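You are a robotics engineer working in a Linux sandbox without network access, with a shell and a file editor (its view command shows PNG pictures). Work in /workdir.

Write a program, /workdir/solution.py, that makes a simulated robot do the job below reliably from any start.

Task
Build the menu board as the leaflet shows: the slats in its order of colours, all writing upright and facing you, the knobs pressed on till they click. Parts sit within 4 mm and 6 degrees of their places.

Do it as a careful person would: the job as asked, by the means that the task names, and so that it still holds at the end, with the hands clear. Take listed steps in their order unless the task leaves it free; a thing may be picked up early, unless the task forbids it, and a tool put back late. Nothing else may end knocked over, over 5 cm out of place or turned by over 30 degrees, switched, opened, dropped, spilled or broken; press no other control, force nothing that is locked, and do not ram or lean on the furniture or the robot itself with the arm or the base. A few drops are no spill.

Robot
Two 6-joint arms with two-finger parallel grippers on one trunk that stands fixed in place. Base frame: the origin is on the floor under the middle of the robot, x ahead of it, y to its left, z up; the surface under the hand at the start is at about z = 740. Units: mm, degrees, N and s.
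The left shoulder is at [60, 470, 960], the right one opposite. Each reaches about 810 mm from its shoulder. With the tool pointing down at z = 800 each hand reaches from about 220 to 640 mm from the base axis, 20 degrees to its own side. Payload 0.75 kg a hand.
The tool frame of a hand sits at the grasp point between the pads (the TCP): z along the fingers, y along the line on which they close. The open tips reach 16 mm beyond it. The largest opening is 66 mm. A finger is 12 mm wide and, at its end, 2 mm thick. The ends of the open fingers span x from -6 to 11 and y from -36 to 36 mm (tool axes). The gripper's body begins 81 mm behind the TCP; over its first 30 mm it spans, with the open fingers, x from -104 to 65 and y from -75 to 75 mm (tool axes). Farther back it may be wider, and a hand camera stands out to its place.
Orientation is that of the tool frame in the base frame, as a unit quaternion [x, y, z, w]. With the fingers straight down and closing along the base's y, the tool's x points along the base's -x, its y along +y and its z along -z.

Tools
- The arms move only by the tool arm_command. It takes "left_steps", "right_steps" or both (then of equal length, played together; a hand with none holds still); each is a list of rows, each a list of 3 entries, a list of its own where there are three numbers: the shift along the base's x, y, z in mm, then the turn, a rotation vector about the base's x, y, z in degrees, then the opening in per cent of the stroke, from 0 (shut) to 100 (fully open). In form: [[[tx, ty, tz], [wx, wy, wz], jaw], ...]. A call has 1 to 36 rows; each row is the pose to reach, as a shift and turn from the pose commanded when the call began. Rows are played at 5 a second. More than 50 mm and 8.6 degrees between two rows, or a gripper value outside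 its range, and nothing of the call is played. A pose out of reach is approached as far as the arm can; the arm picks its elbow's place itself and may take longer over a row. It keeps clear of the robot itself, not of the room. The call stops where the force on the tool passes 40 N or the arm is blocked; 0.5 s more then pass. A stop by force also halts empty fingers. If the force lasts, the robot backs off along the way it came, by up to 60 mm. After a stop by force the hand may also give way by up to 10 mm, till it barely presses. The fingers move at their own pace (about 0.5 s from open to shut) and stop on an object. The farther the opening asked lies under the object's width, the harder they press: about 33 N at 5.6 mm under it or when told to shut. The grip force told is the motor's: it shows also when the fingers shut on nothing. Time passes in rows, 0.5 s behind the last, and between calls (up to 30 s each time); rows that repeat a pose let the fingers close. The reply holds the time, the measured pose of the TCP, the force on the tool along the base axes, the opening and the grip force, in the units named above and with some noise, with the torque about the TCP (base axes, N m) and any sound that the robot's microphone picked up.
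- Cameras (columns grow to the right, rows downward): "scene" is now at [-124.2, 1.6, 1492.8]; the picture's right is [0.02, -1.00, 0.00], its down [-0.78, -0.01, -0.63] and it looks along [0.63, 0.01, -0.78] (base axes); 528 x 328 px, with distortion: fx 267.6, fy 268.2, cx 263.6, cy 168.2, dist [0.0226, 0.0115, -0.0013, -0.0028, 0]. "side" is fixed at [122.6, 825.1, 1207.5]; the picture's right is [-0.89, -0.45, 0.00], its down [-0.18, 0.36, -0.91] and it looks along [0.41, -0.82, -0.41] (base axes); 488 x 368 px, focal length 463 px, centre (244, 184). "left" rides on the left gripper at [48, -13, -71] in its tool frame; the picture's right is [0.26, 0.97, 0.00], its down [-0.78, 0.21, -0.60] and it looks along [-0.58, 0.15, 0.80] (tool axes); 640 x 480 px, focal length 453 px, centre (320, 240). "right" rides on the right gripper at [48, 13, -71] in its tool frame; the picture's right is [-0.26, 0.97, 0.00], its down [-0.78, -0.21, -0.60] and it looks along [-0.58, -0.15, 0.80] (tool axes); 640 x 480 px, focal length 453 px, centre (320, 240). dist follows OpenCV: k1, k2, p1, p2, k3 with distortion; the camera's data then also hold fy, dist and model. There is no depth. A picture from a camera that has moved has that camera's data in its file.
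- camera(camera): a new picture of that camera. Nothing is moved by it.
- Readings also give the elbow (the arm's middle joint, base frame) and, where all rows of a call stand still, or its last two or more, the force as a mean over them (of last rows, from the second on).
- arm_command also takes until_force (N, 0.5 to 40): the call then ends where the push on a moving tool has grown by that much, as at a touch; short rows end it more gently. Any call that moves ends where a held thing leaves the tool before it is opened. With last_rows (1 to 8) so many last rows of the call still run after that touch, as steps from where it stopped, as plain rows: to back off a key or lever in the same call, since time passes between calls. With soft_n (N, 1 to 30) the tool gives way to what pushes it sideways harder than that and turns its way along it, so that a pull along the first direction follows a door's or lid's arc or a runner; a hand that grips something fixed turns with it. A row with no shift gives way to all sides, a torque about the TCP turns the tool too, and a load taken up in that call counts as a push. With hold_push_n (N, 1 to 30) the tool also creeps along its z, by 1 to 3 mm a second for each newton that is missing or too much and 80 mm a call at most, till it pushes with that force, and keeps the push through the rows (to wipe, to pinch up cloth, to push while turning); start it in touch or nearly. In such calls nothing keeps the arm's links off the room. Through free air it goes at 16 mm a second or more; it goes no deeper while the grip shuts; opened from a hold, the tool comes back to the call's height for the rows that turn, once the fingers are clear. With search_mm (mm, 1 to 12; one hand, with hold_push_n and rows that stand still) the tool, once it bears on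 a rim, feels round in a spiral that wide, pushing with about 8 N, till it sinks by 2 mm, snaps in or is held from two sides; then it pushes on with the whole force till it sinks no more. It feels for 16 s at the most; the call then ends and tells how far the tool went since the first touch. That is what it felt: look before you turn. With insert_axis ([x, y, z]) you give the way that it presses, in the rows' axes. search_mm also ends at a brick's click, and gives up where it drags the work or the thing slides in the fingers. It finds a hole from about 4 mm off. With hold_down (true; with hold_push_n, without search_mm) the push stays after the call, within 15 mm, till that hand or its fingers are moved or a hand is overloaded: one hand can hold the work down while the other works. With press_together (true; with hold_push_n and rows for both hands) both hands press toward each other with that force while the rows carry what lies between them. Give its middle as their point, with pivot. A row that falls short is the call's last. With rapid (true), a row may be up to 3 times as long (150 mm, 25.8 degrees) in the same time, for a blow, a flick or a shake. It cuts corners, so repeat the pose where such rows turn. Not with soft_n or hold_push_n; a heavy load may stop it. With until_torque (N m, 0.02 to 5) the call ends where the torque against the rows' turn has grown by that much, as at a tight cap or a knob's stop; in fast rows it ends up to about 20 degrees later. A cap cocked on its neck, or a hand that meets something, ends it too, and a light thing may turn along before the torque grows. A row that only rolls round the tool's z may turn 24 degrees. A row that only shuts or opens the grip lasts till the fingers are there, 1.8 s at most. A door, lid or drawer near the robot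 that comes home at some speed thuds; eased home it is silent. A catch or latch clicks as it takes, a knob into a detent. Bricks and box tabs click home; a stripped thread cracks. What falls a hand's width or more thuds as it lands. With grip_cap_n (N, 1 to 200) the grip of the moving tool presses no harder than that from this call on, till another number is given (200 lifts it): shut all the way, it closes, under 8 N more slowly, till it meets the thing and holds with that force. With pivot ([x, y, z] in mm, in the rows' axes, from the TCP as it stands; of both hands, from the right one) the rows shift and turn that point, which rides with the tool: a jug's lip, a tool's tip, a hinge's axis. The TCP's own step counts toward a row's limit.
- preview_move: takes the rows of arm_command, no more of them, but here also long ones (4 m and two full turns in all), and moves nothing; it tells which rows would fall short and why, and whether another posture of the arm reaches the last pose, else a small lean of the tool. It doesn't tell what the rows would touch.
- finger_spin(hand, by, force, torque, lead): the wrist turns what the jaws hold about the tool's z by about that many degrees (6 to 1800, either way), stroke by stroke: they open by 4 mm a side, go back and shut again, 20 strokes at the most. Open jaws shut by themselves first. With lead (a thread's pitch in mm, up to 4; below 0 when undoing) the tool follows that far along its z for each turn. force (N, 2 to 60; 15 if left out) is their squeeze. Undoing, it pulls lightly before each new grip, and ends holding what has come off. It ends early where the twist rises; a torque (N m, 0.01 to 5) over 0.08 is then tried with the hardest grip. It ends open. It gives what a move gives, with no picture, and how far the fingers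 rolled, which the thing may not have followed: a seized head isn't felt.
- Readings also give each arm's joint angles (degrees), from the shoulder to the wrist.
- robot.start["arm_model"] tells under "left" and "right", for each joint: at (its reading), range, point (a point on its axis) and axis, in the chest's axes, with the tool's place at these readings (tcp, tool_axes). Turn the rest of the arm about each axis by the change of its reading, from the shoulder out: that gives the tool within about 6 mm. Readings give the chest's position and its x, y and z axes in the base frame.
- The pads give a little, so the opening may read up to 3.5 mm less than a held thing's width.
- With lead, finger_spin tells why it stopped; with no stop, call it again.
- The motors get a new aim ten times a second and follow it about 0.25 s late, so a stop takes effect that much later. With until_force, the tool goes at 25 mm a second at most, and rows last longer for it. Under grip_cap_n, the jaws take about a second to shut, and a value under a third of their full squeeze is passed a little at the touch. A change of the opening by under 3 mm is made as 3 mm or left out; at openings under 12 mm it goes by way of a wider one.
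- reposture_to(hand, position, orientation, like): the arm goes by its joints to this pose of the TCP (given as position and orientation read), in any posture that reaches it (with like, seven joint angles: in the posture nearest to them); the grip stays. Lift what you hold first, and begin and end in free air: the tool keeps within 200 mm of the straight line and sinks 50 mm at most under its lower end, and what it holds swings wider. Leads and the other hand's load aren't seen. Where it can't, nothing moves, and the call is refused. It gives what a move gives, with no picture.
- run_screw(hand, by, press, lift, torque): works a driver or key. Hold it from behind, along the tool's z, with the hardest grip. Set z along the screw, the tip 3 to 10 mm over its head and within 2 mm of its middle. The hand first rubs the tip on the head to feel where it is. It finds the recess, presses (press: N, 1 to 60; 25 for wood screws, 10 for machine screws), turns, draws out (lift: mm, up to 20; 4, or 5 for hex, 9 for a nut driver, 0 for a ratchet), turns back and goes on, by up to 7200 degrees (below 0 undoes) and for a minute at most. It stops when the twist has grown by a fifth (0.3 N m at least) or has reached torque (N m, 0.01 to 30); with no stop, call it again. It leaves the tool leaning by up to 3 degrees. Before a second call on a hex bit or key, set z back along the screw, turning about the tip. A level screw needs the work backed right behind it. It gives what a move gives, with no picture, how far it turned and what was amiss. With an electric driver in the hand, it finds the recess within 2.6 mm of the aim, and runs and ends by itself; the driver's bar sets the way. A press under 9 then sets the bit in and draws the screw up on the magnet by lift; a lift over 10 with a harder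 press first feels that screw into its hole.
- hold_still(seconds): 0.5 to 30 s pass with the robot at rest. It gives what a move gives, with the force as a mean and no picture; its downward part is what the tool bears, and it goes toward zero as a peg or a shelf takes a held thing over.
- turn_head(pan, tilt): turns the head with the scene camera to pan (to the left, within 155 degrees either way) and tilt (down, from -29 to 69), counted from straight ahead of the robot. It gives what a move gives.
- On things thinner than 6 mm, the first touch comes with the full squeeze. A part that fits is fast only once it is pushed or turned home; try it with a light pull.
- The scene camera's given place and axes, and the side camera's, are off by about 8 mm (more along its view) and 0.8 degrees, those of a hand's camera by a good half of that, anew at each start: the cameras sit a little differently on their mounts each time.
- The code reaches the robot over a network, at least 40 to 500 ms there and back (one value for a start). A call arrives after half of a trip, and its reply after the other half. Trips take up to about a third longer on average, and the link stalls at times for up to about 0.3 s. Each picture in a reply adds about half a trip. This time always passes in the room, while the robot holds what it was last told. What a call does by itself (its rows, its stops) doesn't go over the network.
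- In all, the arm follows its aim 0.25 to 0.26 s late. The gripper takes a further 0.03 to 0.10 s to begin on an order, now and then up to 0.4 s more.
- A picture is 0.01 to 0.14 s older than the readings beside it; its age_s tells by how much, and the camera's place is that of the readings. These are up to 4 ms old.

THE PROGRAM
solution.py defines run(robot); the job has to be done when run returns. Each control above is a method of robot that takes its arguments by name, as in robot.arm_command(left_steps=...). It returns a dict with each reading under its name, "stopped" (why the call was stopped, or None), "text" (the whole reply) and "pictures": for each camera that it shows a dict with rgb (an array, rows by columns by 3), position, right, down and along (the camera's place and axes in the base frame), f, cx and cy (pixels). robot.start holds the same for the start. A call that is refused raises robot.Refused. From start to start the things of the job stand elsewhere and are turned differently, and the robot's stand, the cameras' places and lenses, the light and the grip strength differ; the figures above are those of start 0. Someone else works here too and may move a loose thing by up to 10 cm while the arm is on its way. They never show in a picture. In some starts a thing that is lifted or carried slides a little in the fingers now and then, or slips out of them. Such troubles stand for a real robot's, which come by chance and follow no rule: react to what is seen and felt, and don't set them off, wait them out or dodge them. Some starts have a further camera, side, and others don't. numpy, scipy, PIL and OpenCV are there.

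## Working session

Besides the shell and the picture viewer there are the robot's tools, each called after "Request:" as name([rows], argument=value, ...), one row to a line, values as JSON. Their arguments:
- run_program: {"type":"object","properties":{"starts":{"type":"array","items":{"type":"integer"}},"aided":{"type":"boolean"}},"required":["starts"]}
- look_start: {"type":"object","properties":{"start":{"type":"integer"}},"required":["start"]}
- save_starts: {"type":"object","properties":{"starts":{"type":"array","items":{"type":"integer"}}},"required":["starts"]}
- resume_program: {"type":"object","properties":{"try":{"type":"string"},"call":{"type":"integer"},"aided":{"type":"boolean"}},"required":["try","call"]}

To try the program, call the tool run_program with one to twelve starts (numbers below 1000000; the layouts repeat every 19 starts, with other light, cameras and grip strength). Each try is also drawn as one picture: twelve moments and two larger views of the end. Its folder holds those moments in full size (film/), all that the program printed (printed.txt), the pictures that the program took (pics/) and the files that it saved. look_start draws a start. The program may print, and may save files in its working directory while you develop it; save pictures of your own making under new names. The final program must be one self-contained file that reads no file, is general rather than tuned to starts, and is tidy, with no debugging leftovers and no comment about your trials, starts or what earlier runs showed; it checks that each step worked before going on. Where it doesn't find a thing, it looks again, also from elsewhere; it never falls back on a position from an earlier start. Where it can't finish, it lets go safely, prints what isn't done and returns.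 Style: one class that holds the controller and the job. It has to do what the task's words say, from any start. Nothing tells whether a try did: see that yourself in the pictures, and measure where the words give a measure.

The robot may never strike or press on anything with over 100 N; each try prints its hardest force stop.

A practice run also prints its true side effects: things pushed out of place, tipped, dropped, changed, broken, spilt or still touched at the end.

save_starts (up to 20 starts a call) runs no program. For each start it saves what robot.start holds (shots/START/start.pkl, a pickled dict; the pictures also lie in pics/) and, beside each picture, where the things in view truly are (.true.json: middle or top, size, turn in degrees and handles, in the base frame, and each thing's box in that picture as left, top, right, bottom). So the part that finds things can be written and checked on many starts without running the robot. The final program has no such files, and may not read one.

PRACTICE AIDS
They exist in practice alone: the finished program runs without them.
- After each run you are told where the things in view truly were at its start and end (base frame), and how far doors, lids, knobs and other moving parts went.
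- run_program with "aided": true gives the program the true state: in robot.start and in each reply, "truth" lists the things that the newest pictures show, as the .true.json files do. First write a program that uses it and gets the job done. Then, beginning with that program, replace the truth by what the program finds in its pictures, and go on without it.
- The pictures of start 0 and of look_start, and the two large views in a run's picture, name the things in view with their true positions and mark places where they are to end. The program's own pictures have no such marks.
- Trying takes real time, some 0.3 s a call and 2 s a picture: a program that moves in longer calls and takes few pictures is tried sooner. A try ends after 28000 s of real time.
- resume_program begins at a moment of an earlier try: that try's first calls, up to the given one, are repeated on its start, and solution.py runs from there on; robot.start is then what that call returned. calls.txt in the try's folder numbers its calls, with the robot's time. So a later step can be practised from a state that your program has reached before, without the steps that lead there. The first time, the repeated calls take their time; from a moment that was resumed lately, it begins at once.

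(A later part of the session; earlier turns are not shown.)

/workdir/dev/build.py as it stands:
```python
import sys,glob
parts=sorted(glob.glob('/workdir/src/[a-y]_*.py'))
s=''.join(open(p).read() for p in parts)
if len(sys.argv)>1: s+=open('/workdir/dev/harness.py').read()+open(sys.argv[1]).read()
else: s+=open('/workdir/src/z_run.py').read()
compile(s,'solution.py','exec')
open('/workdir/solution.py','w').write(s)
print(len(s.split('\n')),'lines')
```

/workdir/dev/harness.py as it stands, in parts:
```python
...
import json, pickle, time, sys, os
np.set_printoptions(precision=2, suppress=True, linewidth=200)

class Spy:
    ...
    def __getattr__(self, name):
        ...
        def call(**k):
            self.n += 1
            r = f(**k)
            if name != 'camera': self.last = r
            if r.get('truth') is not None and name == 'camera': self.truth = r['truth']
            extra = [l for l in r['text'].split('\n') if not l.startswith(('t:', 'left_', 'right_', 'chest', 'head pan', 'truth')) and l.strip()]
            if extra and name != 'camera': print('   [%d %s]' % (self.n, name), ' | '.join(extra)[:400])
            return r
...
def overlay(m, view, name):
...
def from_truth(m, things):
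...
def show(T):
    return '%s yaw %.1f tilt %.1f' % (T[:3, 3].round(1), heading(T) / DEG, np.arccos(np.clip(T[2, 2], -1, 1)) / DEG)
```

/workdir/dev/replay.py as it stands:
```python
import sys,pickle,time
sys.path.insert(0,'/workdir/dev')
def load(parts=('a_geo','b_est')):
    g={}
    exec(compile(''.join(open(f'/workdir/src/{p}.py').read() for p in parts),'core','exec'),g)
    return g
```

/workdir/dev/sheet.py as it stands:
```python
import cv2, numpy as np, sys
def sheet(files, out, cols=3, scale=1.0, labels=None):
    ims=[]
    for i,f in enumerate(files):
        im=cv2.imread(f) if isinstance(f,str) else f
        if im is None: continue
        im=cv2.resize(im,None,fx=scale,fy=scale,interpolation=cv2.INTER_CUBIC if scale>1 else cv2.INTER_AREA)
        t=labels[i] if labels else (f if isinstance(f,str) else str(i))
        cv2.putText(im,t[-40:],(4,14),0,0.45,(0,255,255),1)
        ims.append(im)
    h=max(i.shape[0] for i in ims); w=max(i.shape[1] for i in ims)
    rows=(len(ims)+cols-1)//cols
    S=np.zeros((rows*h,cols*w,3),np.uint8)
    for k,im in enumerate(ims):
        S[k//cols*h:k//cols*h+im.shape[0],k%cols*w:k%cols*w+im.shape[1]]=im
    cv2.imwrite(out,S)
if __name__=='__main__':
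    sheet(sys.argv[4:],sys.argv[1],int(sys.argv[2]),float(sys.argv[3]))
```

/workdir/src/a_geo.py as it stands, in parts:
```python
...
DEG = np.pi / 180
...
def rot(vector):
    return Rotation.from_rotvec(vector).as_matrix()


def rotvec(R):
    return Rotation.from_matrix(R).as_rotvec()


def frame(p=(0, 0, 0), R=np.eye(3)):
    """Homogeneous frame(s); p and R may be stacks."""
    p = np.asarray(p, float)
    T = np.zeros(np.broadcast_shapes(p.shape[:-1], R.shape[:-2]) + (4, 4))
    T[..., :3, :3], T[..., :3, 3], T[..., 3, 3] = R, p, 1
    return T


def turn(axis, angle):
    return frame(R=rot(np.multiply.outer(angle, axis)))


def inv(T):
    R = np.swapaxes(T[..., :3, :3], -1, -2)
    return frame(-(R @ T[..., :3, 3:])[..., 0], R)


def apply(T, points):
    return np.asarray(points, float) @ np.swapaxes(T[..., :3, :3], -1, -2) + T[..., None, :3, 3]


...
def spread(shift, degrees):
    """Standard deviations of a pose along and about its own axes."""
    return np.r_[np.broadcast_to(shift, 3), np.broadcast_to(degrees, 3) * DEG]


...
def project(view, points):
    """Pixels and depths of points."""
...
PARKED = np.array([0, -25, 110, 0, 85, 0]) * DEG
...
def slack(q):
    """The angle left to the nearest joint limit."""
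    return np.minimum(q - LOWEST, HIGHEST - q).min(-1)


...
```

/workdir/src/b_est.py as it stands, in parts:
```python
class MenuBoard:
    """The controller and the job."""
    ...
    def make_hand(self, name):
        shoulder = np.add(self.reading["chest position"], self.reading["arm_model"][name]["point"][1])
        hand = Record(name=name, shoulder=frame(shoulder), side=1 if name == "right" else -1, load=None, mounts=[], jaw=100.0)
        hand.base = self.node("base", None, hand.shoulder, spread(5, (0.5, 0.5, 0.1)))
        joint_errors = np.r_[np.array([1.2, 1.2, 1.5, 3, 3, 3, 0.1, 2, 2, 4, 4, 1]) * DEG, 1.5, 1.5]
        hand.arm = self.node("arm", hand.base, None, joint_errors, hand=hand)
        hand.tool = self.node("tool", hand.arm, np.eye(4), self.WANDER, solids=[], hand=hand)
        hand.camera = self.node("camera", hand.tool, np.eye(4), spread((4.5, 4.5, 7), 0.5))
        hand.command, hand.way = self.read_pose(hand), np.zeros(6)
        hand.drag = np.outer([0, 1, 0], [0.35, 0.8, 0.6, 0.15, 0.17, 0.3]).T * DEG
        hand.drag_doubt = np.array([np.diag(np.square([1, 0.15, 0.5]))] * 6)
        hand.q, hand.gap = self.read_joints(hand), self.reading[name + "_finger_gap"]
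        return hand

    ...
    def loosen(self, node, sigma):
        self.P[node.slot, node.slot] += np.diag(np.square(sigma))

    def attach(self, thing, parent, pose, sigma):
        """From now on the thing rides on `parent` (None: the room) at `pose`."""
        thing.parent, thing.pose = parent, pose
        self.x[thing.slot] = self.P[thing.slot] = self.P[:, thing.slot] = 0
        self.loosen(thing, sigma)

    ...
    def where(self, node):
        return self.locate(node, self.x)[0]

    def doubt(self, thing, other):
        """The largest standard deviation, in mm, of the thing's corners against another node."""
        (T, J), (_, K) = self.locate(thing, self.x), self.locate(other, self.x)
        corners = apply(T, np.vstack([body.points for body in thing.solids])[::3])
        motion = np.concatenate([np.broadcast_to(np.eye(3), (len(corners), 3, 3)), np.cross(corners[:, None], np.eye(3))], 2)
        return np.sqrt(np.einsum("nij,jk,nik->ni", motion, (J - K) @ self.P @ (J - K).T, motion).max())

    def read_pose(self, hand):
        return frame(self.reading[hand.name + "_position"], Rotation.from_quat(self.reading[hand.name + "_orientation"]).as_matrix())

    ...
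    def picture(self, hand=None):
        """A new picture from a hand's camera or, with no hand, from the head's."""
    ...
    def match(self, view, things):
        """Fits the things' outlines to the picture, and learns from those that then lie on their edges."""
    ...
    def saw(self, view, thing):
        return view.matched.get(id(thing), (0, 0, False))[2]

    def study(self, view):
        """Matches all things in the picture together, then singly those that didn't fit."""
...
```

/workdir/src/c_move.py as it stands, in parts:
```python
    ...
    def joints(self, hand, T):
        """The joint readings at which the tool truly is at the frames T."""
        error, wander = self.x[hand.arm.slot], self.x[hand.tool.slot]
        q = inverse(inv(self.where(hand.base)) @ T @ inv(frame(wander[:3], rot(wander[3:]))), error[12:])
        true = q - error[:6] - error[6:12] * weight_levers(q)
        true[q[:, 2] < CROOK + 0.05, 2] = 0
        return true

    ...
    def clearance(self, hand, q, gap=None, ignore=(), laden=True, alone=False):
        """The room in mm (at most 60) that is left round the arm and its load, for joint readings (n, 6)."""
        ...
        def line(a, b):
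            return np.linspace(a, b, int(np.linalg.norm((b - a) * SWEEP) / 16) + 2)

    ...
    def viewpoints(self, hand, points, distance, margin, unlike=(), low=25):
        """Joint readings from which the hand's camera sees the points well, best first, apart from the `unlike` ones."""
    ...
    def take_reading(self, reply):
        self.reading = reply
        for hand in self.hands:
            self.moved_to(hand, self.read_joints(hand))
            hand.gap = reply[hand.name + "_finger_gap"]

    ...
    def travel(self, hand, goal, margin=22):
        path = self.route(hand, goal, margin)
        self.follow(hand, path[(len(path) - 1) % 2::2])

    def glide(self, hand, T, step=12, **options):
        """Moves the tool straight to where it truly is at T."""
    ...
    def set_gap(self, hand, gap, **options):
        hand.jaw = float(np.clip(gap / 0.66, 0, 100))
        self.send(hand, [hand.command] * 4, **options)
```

```bash
cd /workdir; grep -v "allow a turn" runs/006_start3/printed.txt | cut -c1-170 | head -62; grep -v "allow a turn" runs/006_start0/printed.txt | cut -c1-170 | sed -n '29,60p'; grep -v "allow a turn" runs/006_start*/printed.txt | grep "   \[" | head; head -12 runs/006_start3/calls.txt | cut -c1-200
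```

```text
reposture [-0.08 -0.43 -1.21  0.15  0.11 -0.07]
fingers {139888294600640: (np.float64(164.0), np.int64(170), np.True_)} [ 0.52 -3.8  -3.12 -0.09 -0.11  0.26]
reposture [ 0.06 -0.2  -1.25 -0.03  0.3   0.05]
fingers {139888294601072: (np.float64(168.0), np.int64(170), np.True_)} [-3.53 -3.01  3.86  0.01 -0.3  -0.22]
left foot t 0.1 4.7 1.1 good 369/378 step [-2.45 -1.02  4.27] qerr [-0.17  1.19 -0.01  0.22 -0.01 -0.06]
left rail t 0.1 9.8 0.9 good 455/506 step [-2.74  5.61 -5.89] qerr [-0.13  0.57  0.23  0.26  0.06 -0.25]
left dish rack t 0.2 5.3 1.0 good 439/480 step [-0.01 -1.59 -2.32] qerr [-0.25  0.26 -0.13 -0.11 -0.03 -0.21]
left foot t 0.1 11.0 0.8 good 367/388 step [-0.06 -0.37 -1.11] qerr [-0.07  0.05  0.28 -0.69  0.16  0.69]
left rail t 0.1 15.9 0.7 good 233/250 step [-1.44 -0.31 -1.29] qerr [-0.07 -0.07  0.4   0.03 -0.14 -0.35]
left dish rack t 0.2 12.0 1.1 good 341/351 step [ 0.53 -0.48  0.61] qerr [-0.11 -0.03  0.07  0.34 -0.23 -0.39]
left foot t 0.1 10.7 0.9 good 295/327 step [-0.13 -1.27  0.31] qerr [-0.3  -0.1   0.03 -0.53  0.06  0.07]
left rail t 0.1 9.0 0.9 good 354/366 step [-0.34 -1.02 -1.51] qerr [-0.17 -0.1  -0.02 -0.22  0.38 -0.1 ]
left dish rack t 0.2 3.4 0.9 good 370/390 step [-0.04 -0.34  0.5 ] qerr [-0.09  0.19  0.02  0.08 -0.1  -0.47]
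[[-0.03 -0.37 -0.52  0.08  0.09 -0.  ]
 [ 0.31  0.59  0.59  0.22  0.08  0.28]
 [ 0.   -1.29 -0.21 -0.2  -0.26 -0.  ]]
right foot t 0.1 5.8 1.4 good 462/499 step [-11.29  13.5  -11.03] qerr [ 0.31  1.19  0.17 -0.1  -0.04 -0.15]
right price rack t 0.1 5.4 1.2 good 615/656 step [1.37 2.44 4.75] qerr [ 0.06  0.88 -0.29 -0.08  0.33 -0.05]
right post rack t 0.2 7.4 1.0 good 330/367 step [-1.93 -0.39 -0.39] qerr [ 0.12 -0.12  0.04  0.23 -0.22  0.39]
right foot t 0.1 5.0 0.9 good 412/451 step [-2.38  0.24  1.97] qerr [ 0.14  0.22 -0.3   0.15 -0.15  0.09]
right price rack t 0.2 4.1 1.0 good 396/440 step [-0.36  0.84 -0.22] qerr [-0.09  0.8  -0.48  0.42 -0.13 -0.12]
right post rack t 0.2 7.4 1.2 good 244/271 step [ 0.02 -0.19  0.88] qerr [-0.03 -0.67  0.1  -0.36  0.18  0.02]
right foot t 0.1 5.9 0.8 good 389/412 step [ 0.41 -0.65 -1.29] qerr [-0.04  0.41 -0.57 -0.   -0.01  0.53]
right price rack t 0.2 4.4 0.9 good 399/404 step [ 0.58  1.08 -0.57] qerr [-0.23  0.26 -0.6  -0.14  0.33 -0.39]
right post rack t 0.2 6.0 0.8 good 478/490 step [-0.34  1.2   0.22] qerr [ 0.24  0.19 -0.15 -0.05 -0.28 -0.08]
[[ 0.07  0.61 -0.65 -0.05  0.14 -0.02]
 [ 0.17  0.69  0.56  0.19  0.04  0.37]
 [ 0.   -3.29 -0.12 -0.65 -0.54 -0.  ]]
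40 [-0.72 -0.74 -0.83] [-0.03  0.06  0.29] [ 1.  1.  1.  1. -1. -1.] [1.4, 0.5, 2.0]
40 [ 0.14  1.08 -0.13] [-0.01  0.06 -0.23] [ 1.  1. -1.  1.  1.  1.] [-4.2, -6.1, -1.6]
25 [ 0.24  1.03 -1.12] [-0.    0.08 -0.03] [-1.  1.  1.  1. -1. -1.] [-0.8, 0.0, 0.4]
15 [ 0.18  0.21 -0.28] [0.   0.1  0.09] [-1.  1.  1. -1. -1. -1.] [0.7, 1.1, 2.1]
15 [ 0.41 -1.07 -1.75] [-0.24  0.01  0.11] [-1. -1.  1. -1. -1.  1.] [2.3, 2.9, -0.7]
8 [ 0.12 -0.22  0.52] [ 0.19 -0.04 -0.14] [ 1.  1.  1.  1. -1.  1.] [0.6, 0.2, 1.4]
4 [-0.21 -0.06  0.31] [ 0.04 -0.04 -0.1 ] [ 1.  1.  1. -1. -1. -1.] [1.2, 0.2, 1.6]
0 [-0.11 -1.01 -1.15] [-0.46  0.11  0.26] [ 1.  1.  1. -1. -1. -1.] [0.0, 0.3, 2.0]
0 [-0.27  0.41 -0.92] [ 0.04 -0.03  0.12] [ 1. -1.  1.  1. -1.  1.] [3.0, 4.6, -1.6]
0 [0.23 1.1  0.8 ] [ 0.12 -0.11  0.1 ] [-1. -1. -1.  1.  1.  1.] [-0.3, -1.2, -2.6]
-10 [0.36 0.17 1.82] [ 0.21 -0.   -0.12] [-1.  1.  1.  1. -1.  1.] [0.9, -0.1, 1.4]
-20 [ 0.57 -0.18  1.19] [-0.17 -0.08  0.15] [ 1.  1.  1. -1. -1.  1.] [0.4, 1.1, 1.3]
[[-0.01  0.64 -0.44  0.01 -0.21 -0.02]
 [ 0.23  0.73  0.46  0.11  0.11  0.34]
 [ 0.   -3.48  0.01 -0.65 -0.97 -0.01]]
40 [ 0.92  0.79 -2.51] [-0.08  0.17 -0.22] [-1.  1.  1. -1. -1.  1.] [0.4, 0.6, 2.6]
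40 [-0.94 -0.29 -0.61] [-0.14 -0.07  0.11] [ 1. -1.  1. -1.  1. -1.] [3.5, 4.3, 0.3]
25 [ 0.14  1.19 -0.6 ] [-0.13 -0.05  0.29] [-1.  1.  1.  1. -1. -1.] [0.0, 0.4, 1.4]
15 [-0.42  0.18  0.18] [ 0.06 -0.18  0.11] [-1.  1.  1.  1. -1.  1.] [0.5, 1.2, 2.5]
15 [-0.71 -0.29 -0.44] [-0.04  0.21 -0.39] [-1.  1. -1.  1.  1.  1.] [-2.5, -4.8, -0.1]
8 [1.02 0.12 0.1 ] [ 0.13 -0.08  0.03] [-1.  1.  1. -1. -1. -1.] [0.6, 1.1, 2.4]
4 [0.3  0.33 1.05] [-0.15 -0.26 -0.26] [ 1.  1.  1. -1. -1.  1.] [1.2, 1.2, 1.9]
0 [-0.24 -0.33 -0.09] [ 0.02 -0.24 -0.18] [-1.  1.  1.  1. -1. -1.] [1.0, 1.5, 1.7]
0 [ 0.89 -1.01  0.22] [-0.2   0.08  0.11] [-1.  1. -1.  1.  1. -1.] [-4.6, -3.4, -0.3]
0 [ 0.05 -0.34 -0.15] [0.11 0.26 0.12] [ 1. -1.  1.  1. -1.  1.] [2.8, 4.1, 0.6]
-10 [ 0.27 -1.67 -1.64] [-0.08  0.03 -0.21] [ 1.  1.  1. -1. -1.  1.] [-0.7, -0.1, 2.3]
-20 [ 0.96 -0.85  0.32] [ 0.02 -0.02 -0.12] [ 1.  1.  1. -1. -1. -1.] [-0.2, 0.2, 2.1]
[[-0.    0.51 -0.64 -0.02 -0.02 -0.01]
 [ 0.28  0.61  0.35  0.07 -0.    0.32]
 [ 0.   -3.35  0.03 -0.67 -1.02 -0.01]]
40 [-0.08  0.69  2.36] [ 0.12 -0.14 -0.03] [-1.  1.  1. -1. -1. -1.] [0.6, 0.9, 2.0]
40 [-0.19  0.21 -0.39] [-0.12 -0.03 -0.01] [-1.  1.  1.  1. -1. -1.] [0.6, 1.5, 0.9]
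25 [-0.32 -0.24 -0.14] [ 0.   -0.11  0.3 ] [-1.  1.  1.  1. -1. -1.] [-0.5, 1.8, 2.2]
15 [-0.41 -0.86 -0.64] [ 0.01  0.02 -0.03] [-1.  1.  1.  1. -1.  1.] [1.0, 1.7, 1.3]
40 [ 0.36 -0.46 -1.13] [ 0.01 -0.01 -0.19] [-1.  1.  1. -1. -1. -1.] [0.1, -0.2, 1.4]
40 [ 0.25 -0.15 -1.47] [-0.24  0.07  0.13] [ 1.  1. -1. -1.  1. -1.] [-3.7, -5.8, -1.3]
25 [-0.78 -0.29 -2.98] [-0.23  0.08  0.1 ] [ 1.  1.  1.  1. -1.  1.] [0.7, 1.8, 1.6]
15 [ 0.52 -0.08  1.63] [ 0.09 -0.08 -0.12] [-1.  1.  1.  1. -1.  1.] [0.1, 0.8, 0.9]
15 [ 0.52 -0.18  1.33] [ 0.09 -0.08 -0.12] [-1.  1.  1.  1. -1. -1.] [0.2, 0.9, 1.7]
8 [-0.08 -0.28 -0.21] [-0.15  0.33 -0.11] [ 1.  1.  1.  1. -1. -1.] [0.6, 1.0, 1.0]
4 [ 0.58  0.18 -0.17] [-0.15 -0.16  0.16] [ 1.  1.  1. -1. -1. -1.] [0.2, 0.2, 2.3]
0 [-0.73 -0.31 -3.05] [-0.22  0.09  0.17] [ 1.  1.  1.  1. -1.  1.] [2.0, 1.3, -0.3]
0 [-0.61 -0.34 -2.98] [-0.14  0.33 -0.08] [-1. -1. -1.  1.  1.  1.] [-0.5, -1.7, -2.2]
0 [ 0.31 -0.66 -1.57] [-0.14  0.33 -0.16] [-1. -1. -1. -1.  1.  1.] [-2.3, -2.2, -1.8]
-10 [0.25 0.02 2.07] [-0.06 -0.23 -0.13] [ 1.  1.  1. -1. -1.  1.] [0.1, 0.3, 1.8]
-20 [-0.06 -0.28 -0.24] [ 0.18  0.01 -0.02] [-1.  1.  1.  1. -1. -1.] [-1.0, -1.0, 0.7]
[[ 0.03 -0.45 -0.44  0.01 -0.03  0.  ]
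 [ 0.25  0.46  0.36  0.06  0.01  0.22]
 [ 0.   -0.9  -0.64 -1.16 -0.33 -0.08]]
40 [0.82 0.53 1.57] [ 0.04 -0.11 -0.12] [-1.  1.  1. -1. -1.  1.] [-0.3, 0.5, 1.7]
40 [ 0.33 -0.18 -1.15] [ 0.12 -0.03 -0.2 ] [-1. -1.  1.  1. -1. -1.] [3.7, 4.3, 1.3]
25 [-0.52  0.69  0.98] [ 0.21 -0.11 -0.07] [ 1.  1.  1. -1. -1. -1.] [0.1, 1.0, 1.3]
15 [-0.63  0.62  1.11] [ 0.2  -0.11  0.45] [-1.  1.  1. -1. -1. -1.] [0.6, 1.2, 1.7]
15 [-0.31  0.61 -0.31] [-0.27  0.39 -0.05] [-1.  1. -1. -1.  1.  1.] [-2.8, -2.7, -1.1]
8 [0.26 0.25 0.63] [-0.11 -0.09 -0.1 ] [-1. -1.  1. -1. -1.  1.] [2.7, 4.3, 0.6]
4 [-0.03 -0.84 -0.63] [-0.19 -0.01 -0.  ] [-1.  1.  1.  1. -1. -1.] [-1.0, -0.7, 1.3]
0 [ 0.16 -0.34  1.19] [ 0.05 -0.1   0.01] [-1.  1.  1.  1. -1. -1.] [0.0, 0.7, 2.0]
0 [ 0.46 -0.44  0.38] [ 0.05 -0.1   0.01] [-1.  1.  1.  1. -1. -1.] [1.0, 0.8, 1.2]
0 [ 0.05 -0.03 -0.95] [-0.03 -0.01 -0.07] [ 1.  1. -1.  1.  1.  1.] [-3.1, -4.6, -0.4]
-10 [-0.08  0.11  0.51] [ 0.06 -0.09 -0.05] [ 1.  1.  1.  1. -1. -1.] [0.6, 1.0, 1.4]
-20 [-0.    0.14  0.33] [ 0.06 -0.08 -0.02] [ 1.  1.  1.  1. -1. -1.] [0.7, 0.5, 1.5]
[[-0.04 -0.48 -0.29  0.11 -0.1  -0.1 ]
 [ 0.25  0.56  0.22  0.07 -0.12  0.21]
 [ 0.   -0.86 -0.66 -1.15 -0.33 -0.08]]
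40 [ 0.08 -0.52 -0.02] [-0.19  0.3   0.11] [ 1.  1.  1. -1. -1.  1.] [0.1, -0.1, 0.6]
40 [ 0.65 -0.09 -3.49] [-0.08 -0.05  0.13] [ 1. -1.  1. -1. -1.  1.] [4.3, 6.7, -0.1]
runs/006_start0/printed.txt:   [91 preview_move] right hand would fall short: row 2 (row 2: the arm is stretched; short by 319.0 mm and 0.0 degrees; no clear posture reaches the last pose from here)
runs/006_start0/printed.txt:   [92 preview_move] every row is in reach
runs/006_start3/printed.txt:   [89 preview_move] right hand would fall short: row 2 (row 2: the arm is stretched; short by 319.0 mm and 0.0 degrees; no clear posture reaches the last pose from here)
runs/006_start3/printed.txt:   [90 preview_move] every row is in reach
1 0.9 s reposture_to
2 0.9 s camera
3 2.0 s reposture_to
4 2.1 s camera
5 7.7 s arm_command
6 11.3 s arm_command
7 15.9 s arm_command
8 16.0 s camera
9 24.3 s arm_command
10 25.2 s arm_command
11 25.3 s camera
12 30.3 s arm_command
```

```bash
cd /workdir; python3 - <<'E'
s=open('dev/harness.py').read()
s=s.replace("('t:', 'left_', 'right_', 'chest', 'head pan', 'truth')) and l.strip()]","('t:', 'left_', 'right_', 'chest', 'head pan', 'truth')) and l.strip() and 'allow a turn' not in l and 'every row is' not in l]")
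s=s.replace("np.set_printoptions(","""LOG = open('log.txt', 'w') if __name__ != 'offline' else sys.stdout
say = print
def print(*a, **k):
    say(*a, **k, file=LOG); LOG.flush()
np.set_printoptions(""",1)
s+='''

def checkpoint(m, name):
    d = {k: v for k, v in vars(m).items() if k != 'robot'}
    d['reading'] = {k: v for k, v in d['reading'].items() if k != 'pictures'}
    pickle.dump((m.robot.n, d), open('ck_%s.pkl' % name, 'wb')); print('CHECKPOINT', name, 'call', m.robot.n)


def restore(r, path, cls=None):
    m = (cls or MenuBoard).__new__(cls or MenuBoard); r.n, d = pickle.load(open('/workdir/runs/' + path, 'rb')); vars(m).update(d); m.robot = r
    return m


def corners(m, t):
    p = np.vstack([b.points for b in t.solids]); return apply(m.where(t), np.array(list(itertools.product(*zip(p.min(0), p.max(0))))))


def look(m, h, tag=''):
    v = m.picture(h); m.study(v); overlay(m, v, 'v%03d%s' % (m.robot.n, tag))
    print('  look', m.robot.n, h.name if h else 'scene', tag, [(t.kind, int(v.matched[id(t)][0]), int(v.matched[id(t)][1])) for t in m.things if v.matched.get(id(t), (0, 0))[1] > 9 and (not m.saw(v, t) or t.parent)])
    return v


def true_of(m, name, near=None):
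    ts = [t for t in m.robot.truth if t['name'] == name]
    if near is not None: ts = sorted(ts, key=lambda t: np.linalg.norm(np.subtract(t['centre'], near)))[:1]
    return [(t['centre'], t['yaw'], t['tilt']) for t in ts]


def calibrate(m, n=6):
    for h in m.hands:
        T = frame(m.read_pose(h)[:3, 3] + 20 * Z, m.read_pose(h)[:3, :3])
        m.take_reading(m.robot.reposture_to(hand=h.name, position=T[:3, 3].tolist(), orientation=Rotation.from_matrix(T[:3, :3]).as_quat().tolist())); h.command = T
        v = m.picture(h); m.match(v, [h.tool])
    for h in m.hands: m.travel(h, PARKED, 40)
    for h in m.hands:
        seen = []
        near = [t for t in m.things if t.kind in (('dish rack', 'foot', 'rail') if h is m.left else ('price rack', 'post rack', 'foot'))]
        for i in range(n):
            Q = m.viewpoints(h, corners(m, near[i % 3]), 330 if i < 3 else 250, 50 if i < 3 else 30, seen, 45)
            m.travel(h, Q[0], 45 if i < 3 else 25); seen.append(Q[0])
            v = m.picture(h)
            if i < 2: m.match(v, [h.tool])
            m.study(v)
        m.travel(h, PARKED)
'''
open('dev/harness.py','w').write(s)
s=open('src/c_move.py').read()
s=s.replace("path[(len(path) - 1) % 2::2]","path[(len(path) - 1) % 3::3]")
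open('src/c_move.py','w').write(s)
s=open('src/b_est.py').read()
s=s.replace("hand.drag = np.outer([0, 1, 0], [0.35, 0.8, 0.6, 0.15, 0.17, 0.3]).T * DEG","hand.drag = np.array([[0, -0.3, -0.5, 0, 0, 0], [0.25, 0.6, 0.45, 0.12, 0.1, 0.3], [0, -1, -0.3, -0.5, -0.5, 0]]).T * DEG")
s=s.replace("np.diag(np.square([1, 0.15, 0.5]))","np.diag(np.square([0.6, 0.12, 1.0]))")
open('src/b_est.py','w').write(s)
E
cat > dev/e2.py <<'E'
DOWN=rot(np.pi*Y)
def grip_at(point,yaw,lean,pad=(3,0,10)):
    return frame(point,rot(yaw*DEG*Z)@rot(lean*DEG*Y)@DOWN)@frame(-np.array(pad))
def err(m,h,G,part=None):
    W=m.where(part or h.tool);return (W-G)[:3,3],rotvec(W[:3,:3]@G[:3,:3].T)/DEG
def foot_test(m):
    r=m.robot;f=m.foot;F=m.where(f)
    best=[]
    for h in m.hands:
        for end in(-1,1):
            for yaw in(90,-90):
                for lean in(0,-8,8):
                    G=grip_at((end*140.35,0,6.5),yaw,lean,(3.6,0,17.5));q=m.joints(h,(F@G)[None])
                    if slack(q)[0]>3*DEG: best.append((abs(lean)+abs(q[0,5])/3-q[0,2]*5,h.name,G))
    _,h,G=min(best,key=lambda b:b[0]);h=getattr(m,h);print(h.name,show(F@G))
    m.travel(h,m.joints(h,(frame(50*Z)@F@G)[None])[0]);look(m,h,'hover')
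    m.set_gap(h,27)
    for dz in(30,18,13):
        T=frame(dz*Z)@m.where(f)@G;m.glide(h,T);print(dz,err(m,h,T))
    look(m,h,'low')
    for dz in(6,0):
        T=frame(dz*Z)@m.where(f)@G;m.glide(h,T,learn=False);print(dz,err(m,h,T),r.last[h.name+'_ft_force'])
    m.set_gap(h,0);print('gap',h.gap,r.last[h.name+'_grasp_force'],err(m,h,T));look(m,h,'shut')
    checkpoint(m,'pinched')
    m.attach(f,h.tool,inv(m.where(h.tool))@m.where(f),spread(1,1));F=m.where(f);G=inv(F)@m.where(h.tool)
    for d,a in(((-50,0),0),((-100,0),0),((-140,0),0),((-140,0),15),((-140,0),30),((-140,0),45),((-140,0),20),((-140,0),-10),((-140,0),-35)):
        goal=frame((*d,0))@F@turn(Z,a*DEG);T=goal@G
        try: m.glide(h,T,step=8,learn=False)
        except Failed as e: print(e);continue
        m.picture();print(d,a,'want',show(goal),'true',true_of(m,'menu board foot'),'tool err',err(m,h,T),'gap',h.gap,r.last[h.name+'_ft_force'],r.last[h.name+'_wrist_torque'])
        m.loosen(f,spread((2,8,0.5),(0.5,0.3,4)));look(m,h,'drag');print('     est',show(m.where(f)))
def post_test(m):
    r=m.robot;h=m.right;p=m.posts[1];goal=m.where(m.foot)@frame((124,0,88))
    best=[]
    for yaw in(0,180):
        for lean in range(-50,51,10):
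            G=grip_at((0,0,32),yaw,lean)
            for k,sym in enumerate((0,np.pi)):
                T=np.array([frame(dz*Z)@A@G for A in(m.where(p),goal@turn(Z,sym)) for dz in(0,50)]);q=m.joints(h,T)
                if slack(q).min()>4*DEG:
                    c=m.clearance(h,q,44,[p]).min()
                    if c>5: best.append((abs(lean)-min(c,15)-q[:,2].min()*20,yaw,lean,sym))
    print(sorted(best)[:5]);_,yaw,lean,sym=min(best);G=grip_at((0,0,32),yaw,lean)
    m.set_gap(h,44)
    m.travel(h,m.joints(h,(frame(90*Z)@m.where(p)@G)[None])[0],15);look(m,h,'hover')
    for dz in(30,8,0):
        T=frame(dz*Z)@m.where(p)@G;m.glide(h,T);print(dz,err(m,h,T))
    look(m,h,'open');m.set_gap(h,0);print('gap',h.gap,r.last['right_grasp_force'],err(m,h,T))
    m.attach(p,h.tool,inv(m.where(h.tool))@m.where(p),spread(1,1));h.load=p;print('in hand',show(inv(G)),show(p.pose))
    for dz in(10,25,50):
        m.glide(h,frame(dz*Z)@T,learn=False);print(dz,err(m,h,frame(dz*Z)@T),r.last['right_ft_force'])
    look(m,h,'lifted');print(m.x[p.slot]/spread(1,1),m.doubt(p,h.tool))
    def tool_for(dz): return frame(dz*Z)@m.where(m.foot)@frame((124,0,88))@turn(Z,sym)@inv(m.where(p))@m.where(h.tool)
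    m.travel(h,m.joints(h,tool_for(45)[None])[0],15);look(m,h,'over');print(m.x[p.slot]/spread(1,1),m.doubt(p,m.foot))
    seen=[]
    for d in(130,130,200):
        Q=m.viewpoints(m.left,apply(m.where(p),[(0,0,-93),(0,0,-60),(0,0,-118),(20,20,-100),(-20,-20,-100)]),d,20,seen,8);seen.append(Q[0]);m.travel(m.left,Q[0]);look(m,m.left,'viewer');print(m.x[p.slot]/spread(1,1),m.doubt(p,m.foot))
    checkpoint(m,'post_over')
    for dz in(32,26,23,23,18,12,6,0,-4):
        T=tool_for(dz);m.glide(h,T,learn=dz>21);e=(m.where(p)@frame((0,0,-93))-m.where(m.foot)@frame((124,0,-5)))[:3,3];print(dz,'tip',e,err(m,h,T),r.last['right_ft_force'])
        if dz in(23,12,-4): m.picture(m.left)
    look(m,m.left,'in');m.set_gap(h,44);m.glide(h,frame(90*Z)@m.where(h.tool));m.picture(m.left);m.picture();print(true_of(m,'grooved post'),true_of(m,'menu board foot'))
def run(robot):
    r=Spy(robot);m=MenuBoard(r);from_truth(m,robot.start['truth'])
    calibrate(m);checkpoint(m,'cal')
    (foot_test if m.where(m.foot)[0,3]>500 else post_test)(m)
E
python3 dev/build.py dev/e2.py
```

```text
929 lines
```

Request:
run_program(starts=[7,14], aided=true)

```text
start 7: the program ran to its end; ended at 140 s after 73 calls; force stops 0; side effects: menu foot is still touched; picture: runs/007_start7/film.png
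truly, at the start (base frame, mm): menu board foot middle [547.0, 38.0, 755.0], turned 65.0 degrees; grooved post middle [444.0, -302.0, 839.0], turned -89.0 degrees; grooved post middle [524.0, -301.0, 839.0], turned -89.0 degrees; grooved post middle [604.0, -300.0, 839.0], turned -89.0 degrees; dish slat middle [494.0, 315.0, 761.0], turned -84.0 degrees; dish slat middle [375.0, 304.0, 761.0], turned -84.0 degrees; dish slat middle [554.0, 321.0, 761.0], turned -84.0 degrees; dish slat middle [435.0, 310.0, 761.0], turned -84.0 degrees; price slat middle [466.0, -188.0, 761.0], turned -99.0 degrees; price slat middle [585.0, -207.0, 761.0], turned -99.0 degrees; price slat middle [407.0, -179.0, 761.0], turned -99.0 degrees; price slat middle [525.0, -198.0, 761.0], turned -99.0 degrees; top rail middle [296.0, 161.0, 753.0], turned -92.0 degrees; post knob middle [443.0, -419.0, 753.0], turned 178.0 degrees; post knob middle [360.0, -339.0, 753.0], turned 23.0 degrees; post knob middle [341.0, -404.0, 753.0], turned -64.0 degrees
truly, at the end (base frame, mm): menu board foot middle [390.0, 58.0, 757.0], turned 40.0 degrees; grooved post middle [444.0, -302.0, 839.0], turned -89.0 degrees; grooved post middle [524.0, -301.0, 839.0], turned -89.0 degrees; grooved post middle [604.0, -300.0, 839.0], turned -89.0 degrees; dish slat middle [494.0, 315.0, 761.0], turned -84.0 degrees; dish slat middle [375.0, 304.0, 761.0], turned -84.0 degrees; dish slat middle [554.0, 321.0, 761.0], turned -84.0 degrees; dish slat middle [435.0, 310.0, 761.0], turned -84.0 degrees; price slat middle [466.0, -188.0, 761.0], turned -99.0 degrees; price slat middle [585.0, -207.0, 761.0], turned -99.0 degrees; price slat middle [407.0, -179.0, 761.0], turned -99.0 degrees; price slat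 middle [525.0, -198.0, 761.0], turned -99.0 degrees; top rail middle [289.0, 171.0, 753.0], turned -97.0 degrees; post knob middle [360.0, -339.0, 753.0], turned 23.0 degrees; post knob middle [341.0, -404.0, 753.0], turned -64.0 degrees; slat rack middle [496.0, -193.0, 747.0], turned -99.0 degrees

start 14: the program crashed; ended at 120 s after 47 calls; force stops 0; side effects: menu post1 is still touched; picture: runs/007_start14/film.png
truly, at the start (base frame, mm): menu board foot middle [442.0, -4.0, 755.0], turned -95.0 degrees; grooved post middle [274.0, -356.0, 839.0], turned -88.0 degrees; grooved post middle [354.0, -352.0, 839.0], turned -88.0 degrees; grooved post middle [434.0, -349.0, 839.0], turned -88.0 degrees; dish slat middle [377.0, 276.0, 761.0], turned -73.0 degrees; dish slat middle [263.0, 241.0, 761.0], turned -73.0 degrees; dish slat middle [435.0, 293.0, 761.0], turned -73.0 degrees; dish slat middle [320.0, 258.0, 761.0], turned -73.0 degrees; price slat middle [380.0, -242.0, 761.0], turned -82.0 degrees; price slat middle [499.0, -226.0, 761.0], turned -82.0 degrees; price slat middle [321.0, -250.0, 761.0], turned -82.0 degrees; price slat middle [440.0, -234.0, 761.0], turned -82.0 degrees; top rail middle [238.0, -58.0, 753.0], turned 80.0 degrees; post knob middle [379.0, -456.0, 753.0], turned -68.0 degrees; post knob middle [345.0, -103.0, 753.0], turned -130.0 degrees; post knob middle [289.0, -486.0, 753.0], turned -34.0 degrees
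truly, at the end (base frame, mm): menu board foot middle [442.0, -4.0, 755.0], turned -95.0 degrees; grooved post middle [273.0, -356.0, 839.0], turned -88.0 degrees; grooved post middle [426.0, -126.0, 888.0], turned -95.0 degrees; grooved post middle [433.0, -349.0, 839.0], turned -88.0 degrees; dish slat middle [377.0, 276.0, 761.0], turned -73.0 degrees; dish slat middle [263.0, 241.0, 761.0], turned -73.0 degrees; dish slat middle [435.0, 293.0, 761.0], turned -73.0 degrees; dish slat middle [320.0, 258.0, 761.0], turned -73.0 degrees; price slat middle [380.0, -242.0, 761.0], turned -82.0 degrees; price slat middle [499.0, -226.0, 761.0], turned -82.0 degrees; price slat middle [321.0, -250.0, 761.0], turned -82.0 degrees; price slat middle [440.0, -234.0, 761.0], turned -82.0 degrees; top rail middle [238.0, -58.0, 753.0], turned 80.0 degrees; post knob middle [379.0, -456.0, 753.0], turned -68.0 degrees; post knob middle [345.0, -103.0, 753.0], turned -130.0 degrees; post knob middle [289.0, -486.0, 753.0], turned -34.0 degrees
Traceback (most recent call last):
  File "solution.py", line 928, in run
    (foot_test if m.where(m.foot)[0,3]>500 else post_test)(m)
    ~~~~~~~~~~~~~~~~~~~~~~~~~~~~~~~~~~~~~~~~~~~~~~~~~~~~~~^^^
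  File "solution.py", line 919, in post_test
    Q=m.viewpoints(m.left,apply(m.where(p),[(0,0,-93),(0,0,-60),(0,0,-118),(20,20,-100),(-20,-20,-100)]),d,20,seen,8);seen.append(Q[0]);m.travel(m.left,Q[0]);look(m,m.left,'viewer');print(m.x[p.slot]/spread(1,1),m.doubt(p,m.foot))
                                                                                                                                  ~^^^
IndexError: index 0 is out of bounds for axis 0 with size 0
```

```bash
cd /workdir; cat runs/007_start7/log.txt runs/007_start14/log.txt | cut -c1-260
```

```text
CHECKPOINT cal call 35
right [491.  -90.1 779.1] yaw 154.8 tilt 180.0
  look 37 right hover []
30 (array([-1.47, -2.93, -3.98]), array([-0.12,  0.81, -0.44]))
18 (array([ 1.14, -1.53,  0.43]), array([ 0.  ,  0.31, -0.1 ]))
13 (array([ 0.83, -0.08,  1.38]), array([ 0.14, -0.08, -0.  ]))
  look 42 right low []
6 (array([0.88, 0.57, 0.86]), array([ 0.24, -0.11,  0.13])) [1.3, 1.1, 1.7]
0 (array([0.38, 0.2 , 1.3 ]), array([ 0.24, -0.11,  0.11])) [1.6, 1.6, 1.2]
gap 19.4 32.7 (array([ 0.27, -0.01,  0.98]), array([ 0.12, -0.08,  0.11]))
  look 46 right shut [('price', 9, 14), ('price', 8, 10)]
CHECKPOINT pinched call 46
(-50, 0) 0 want [497.6  38.3 755.1] yaw 64.7 tilt 0.1 true [([516.0, 25.0, 755.0], 62.0, 0)] tool err (array([10.29, -9.36, -2.82]), array([-0.04, -0.42, -2.01])) gap 19.4 [9.2, 5.8, -0.7] [-0.07, -0.02, -0.38]
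  look 49 right drag [('foot', 71, 105)]
     est [512.6  27.  753. ] yaw 62.2 tilt 0.7
(-100, 0) 0 want [447.6  38.3 755.1] yaw 64.7 tilt 0.1 true [([472.0, 22.0, 755.0], 60.0, 0)] tool err (array([ 13.39, -10.1 ,  -2.74]), array([ 0.08, -0.32, -2.62])) gap 19.6 [8.5, 3.7, -0.9] [-0.08, 0.05, -0.34]
  look 52 right drag [('foot', 89, 94)]
     est [471.6  22.5 753.5] yaw 61.0 tilt 2.2
(-140, 0) 0 want [407.6  38.3 755.1] yaw 64.7 tilt 0.1 true [([434.0, 23.0, 755.0], 60.0, 0)] tool err (array([13.41, -8.06, -2.61]), array([ 0.04, -0.21, -2.87])) gap 19.6 [7.4, 3.3, -0.2] [0.11, -0.05, -0.42]
  look 55 right drag [('foot', 87, 95), ('price', 8, 12)]
     est [432.9  23.3 753.4] yaw 60.4 tilt 2.4
(-140, 0) 15 want [407.6  38.3 755.1] yaw 79.7 tilt 0.1 true [([433.0, 28.0, 755.0], 72.0, 0)] tool err (array([ 5.41, -5.18, -1.85]), array([ 0.1 ,  0.16, -1.74])) gap 20.4 [-3.4, -5.3, -1.8] [0.01, -0.17, -0.46]
  look 58 right drag [('foot', 84, 96)]
     est [432.7  28.1 752.9] yaw 72.7 tilt 2.4
(-140, 0) 30 want [407.6  38.3 755.1] yaw 94.7 tilt 0.1 true [([439.0, 33.0, 755.0], 85.0, 0)] tool err (array([ 7.78, -6.  , -1.92]), array([-0.11,  0.01, -1.62])) gap 20.9 [-0.2, -1.4, -1.4] [-0.06, 0.11, -0.44]
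  look 61 right drag [('foot', 79, 99)]
     est [439.   33.1 754.1] yaw 85.8 tilt 2.4
(-140, 0) 45 want [407.6  38.3 755.1] yaw 109.7 tilt 0.1 true [([443.0, 38.0, 755.0], 98.0, 0)] tool err (array([ 7.79, -7.41, -1.86]), array([-0.06,  0.06, -1.9 ])) gap 21.4 [-4.6, -6.0, -0.2] [0.1, -0.15, -0.47]
  look 64 right drag [('foot', 87, 101)]
     est [442.5  38.4 754. ] yaw 98.6 tilt 1.9
(-140, 0) 20 want [407.6  38.3 755.1] yaw 84.7 tilt 0.1 true [([414.0, 33.0, 755.0], 85.0, 0)] tool err (array([ 5.04, -5.45, -4.08]), array([-0.43,  0.07, -0.1 ])) gap 19.4 [6.0, 2.7, -0.9] [0.05, -0.05, 0.22]
  look 67 right drag [('foot', 83, 95)]
     est [414.2  32.1 751. ] yaw 85.9 tilt 2.3
(-140, 0) -10 want [407.6  38.3 755.1] yaw 54.7 tilt 0.1 true [([394.0, 45.0, 755.0], 62.0, 0)] tool err (array([-3.44,  0.01, -7.12]), array([-0.45,  0.31,  0.9 ])) gap 20.4 [3.5, 4.7, -3.7] [-0.05, 0.05, 0.38]
  look 70 right drag [('foot', 87, 98)]
     est [392.1  44.4 749.2] yaw 62.4 tilt 2.7
(-140, 0) -35 want [407.6  38.3 755.1] yaw 29.7 tilt 0.1 true [([390.0, 58.0, 757.0], 40.0, 1)] tool err (array([-7.38,  3.53, -2.88]), array([-0.13,  0.2 ,  1.62])) gap 21.1 [-3.8, -5.1, 0.5] [-0.04, -0.03, 0.47]
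  look 73 right drag [('foot', 95, 108)]
     est [386.9  59.  753.9] yaw 40.5 tilt 2.3
CHECKPOINT cal call 33
[(np.float64(-34.85020263578879), 0, 0, 0), (np.float64(-34.76081577010049), 180, 0, 3.141592653589793), (np.float64(-34.24714908269212), 0, 0, 3.141592653589793), (np.float64(-34.15776221700382), 180, 0, 0), (np.float64(-28.28300443553241), 0, 10, 0)]
  look 36 right hover []
30 (array([-0.96,  2.11, -0.28]), array([ 0.46, -0.1 , -0.43]))
8 (array([ 0.26, -0.35,  0.14]), array([-0.12,  0.16, -0.04]))
0 (array([ 0.45, -0.78, -0.53]), array([-0.09,  0.05,  0.12]))
  look 40 right open []
gap 22.7 33.0 (array([-0.2 , -0.57, -0.79]), array([ 0.24,  0.19, -0.  ]))
in hand [ 3. -0. 42.] yaw 180.0 tilt 180.0 [ 3.4  0.4 41.1] yaw -179.8 tilt 179.7
10 (array([-1.05, -0.31, -1.55]), array([-0.18,  0.55,  0.04])) [-0.5, -1.1, -3.6]
25 (array([-1.45, -0.42, -2.23]), array([-0.26,  0.6 ,  0.11])) [0.2, 0.5, -3.8]
50 (array([-0.67, -0.01, -2.18]), array([-0.29,  0.5 ,  0.22])) [0.2, -0.6, -2.9]
  look 45 right lifted [('post', 114, 130)]
[ 0.14 -0.06  0.45  0.18 -0.39 -0.31] 1.0000047788970994
  look 47 right over [('post', 76, 96)]
[ 0.13 -0.04  0.46  0.18 -0.33 -0.28] 0.6697471517267485
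```

```bash
cd /workdir/dev; cat > t13.py <<'E'
from replay import *
G=load(('a_geo',));globals().update(G)
from sheet import sheet
ims=[]
for s in range(19):
    d=pickle.load(open(f'../shots/{s}/start.pkl','rb'))['pictures']['scene']
    v=Record(T=frame(d['position'],np.column_stack([d['right'],d['down'],d['along']])),f=np.array([d['f'],d.get('fy',d['f'])]),centre=np.array([d['cx'],d['cy']])-.5,dist=d.get('dist'))
    xs=np.arange(1100,150,-3.5);ys=np.arange(800,-800,-3.5)
    P=np.stack([*np.meshgrid(xs,ys,indexing='ij'),np.full((len(xs),len(ys)),740.)],-1)
    px=project(v,P)[0].astype(np.float32)
    im=cv2.remap(d['rgb'][:,:,::-1],px[...,0],px[...,1],cv2.INTER_CUBIC)
    pt=lambda x,y:(int((800-y)/3.5),int((1100-x)/3.5))
    cv2.rectangle(im,pt(700,500),pt(280,-500),(0,255,0),1);cv2.line(im,pt(1000,-635),pt(200,-635),(0,0,255),1)
    ims.append(im)
sheet(ims,'a.png',4,1)
E
python3 t13.py
```

```text
(no output)
```

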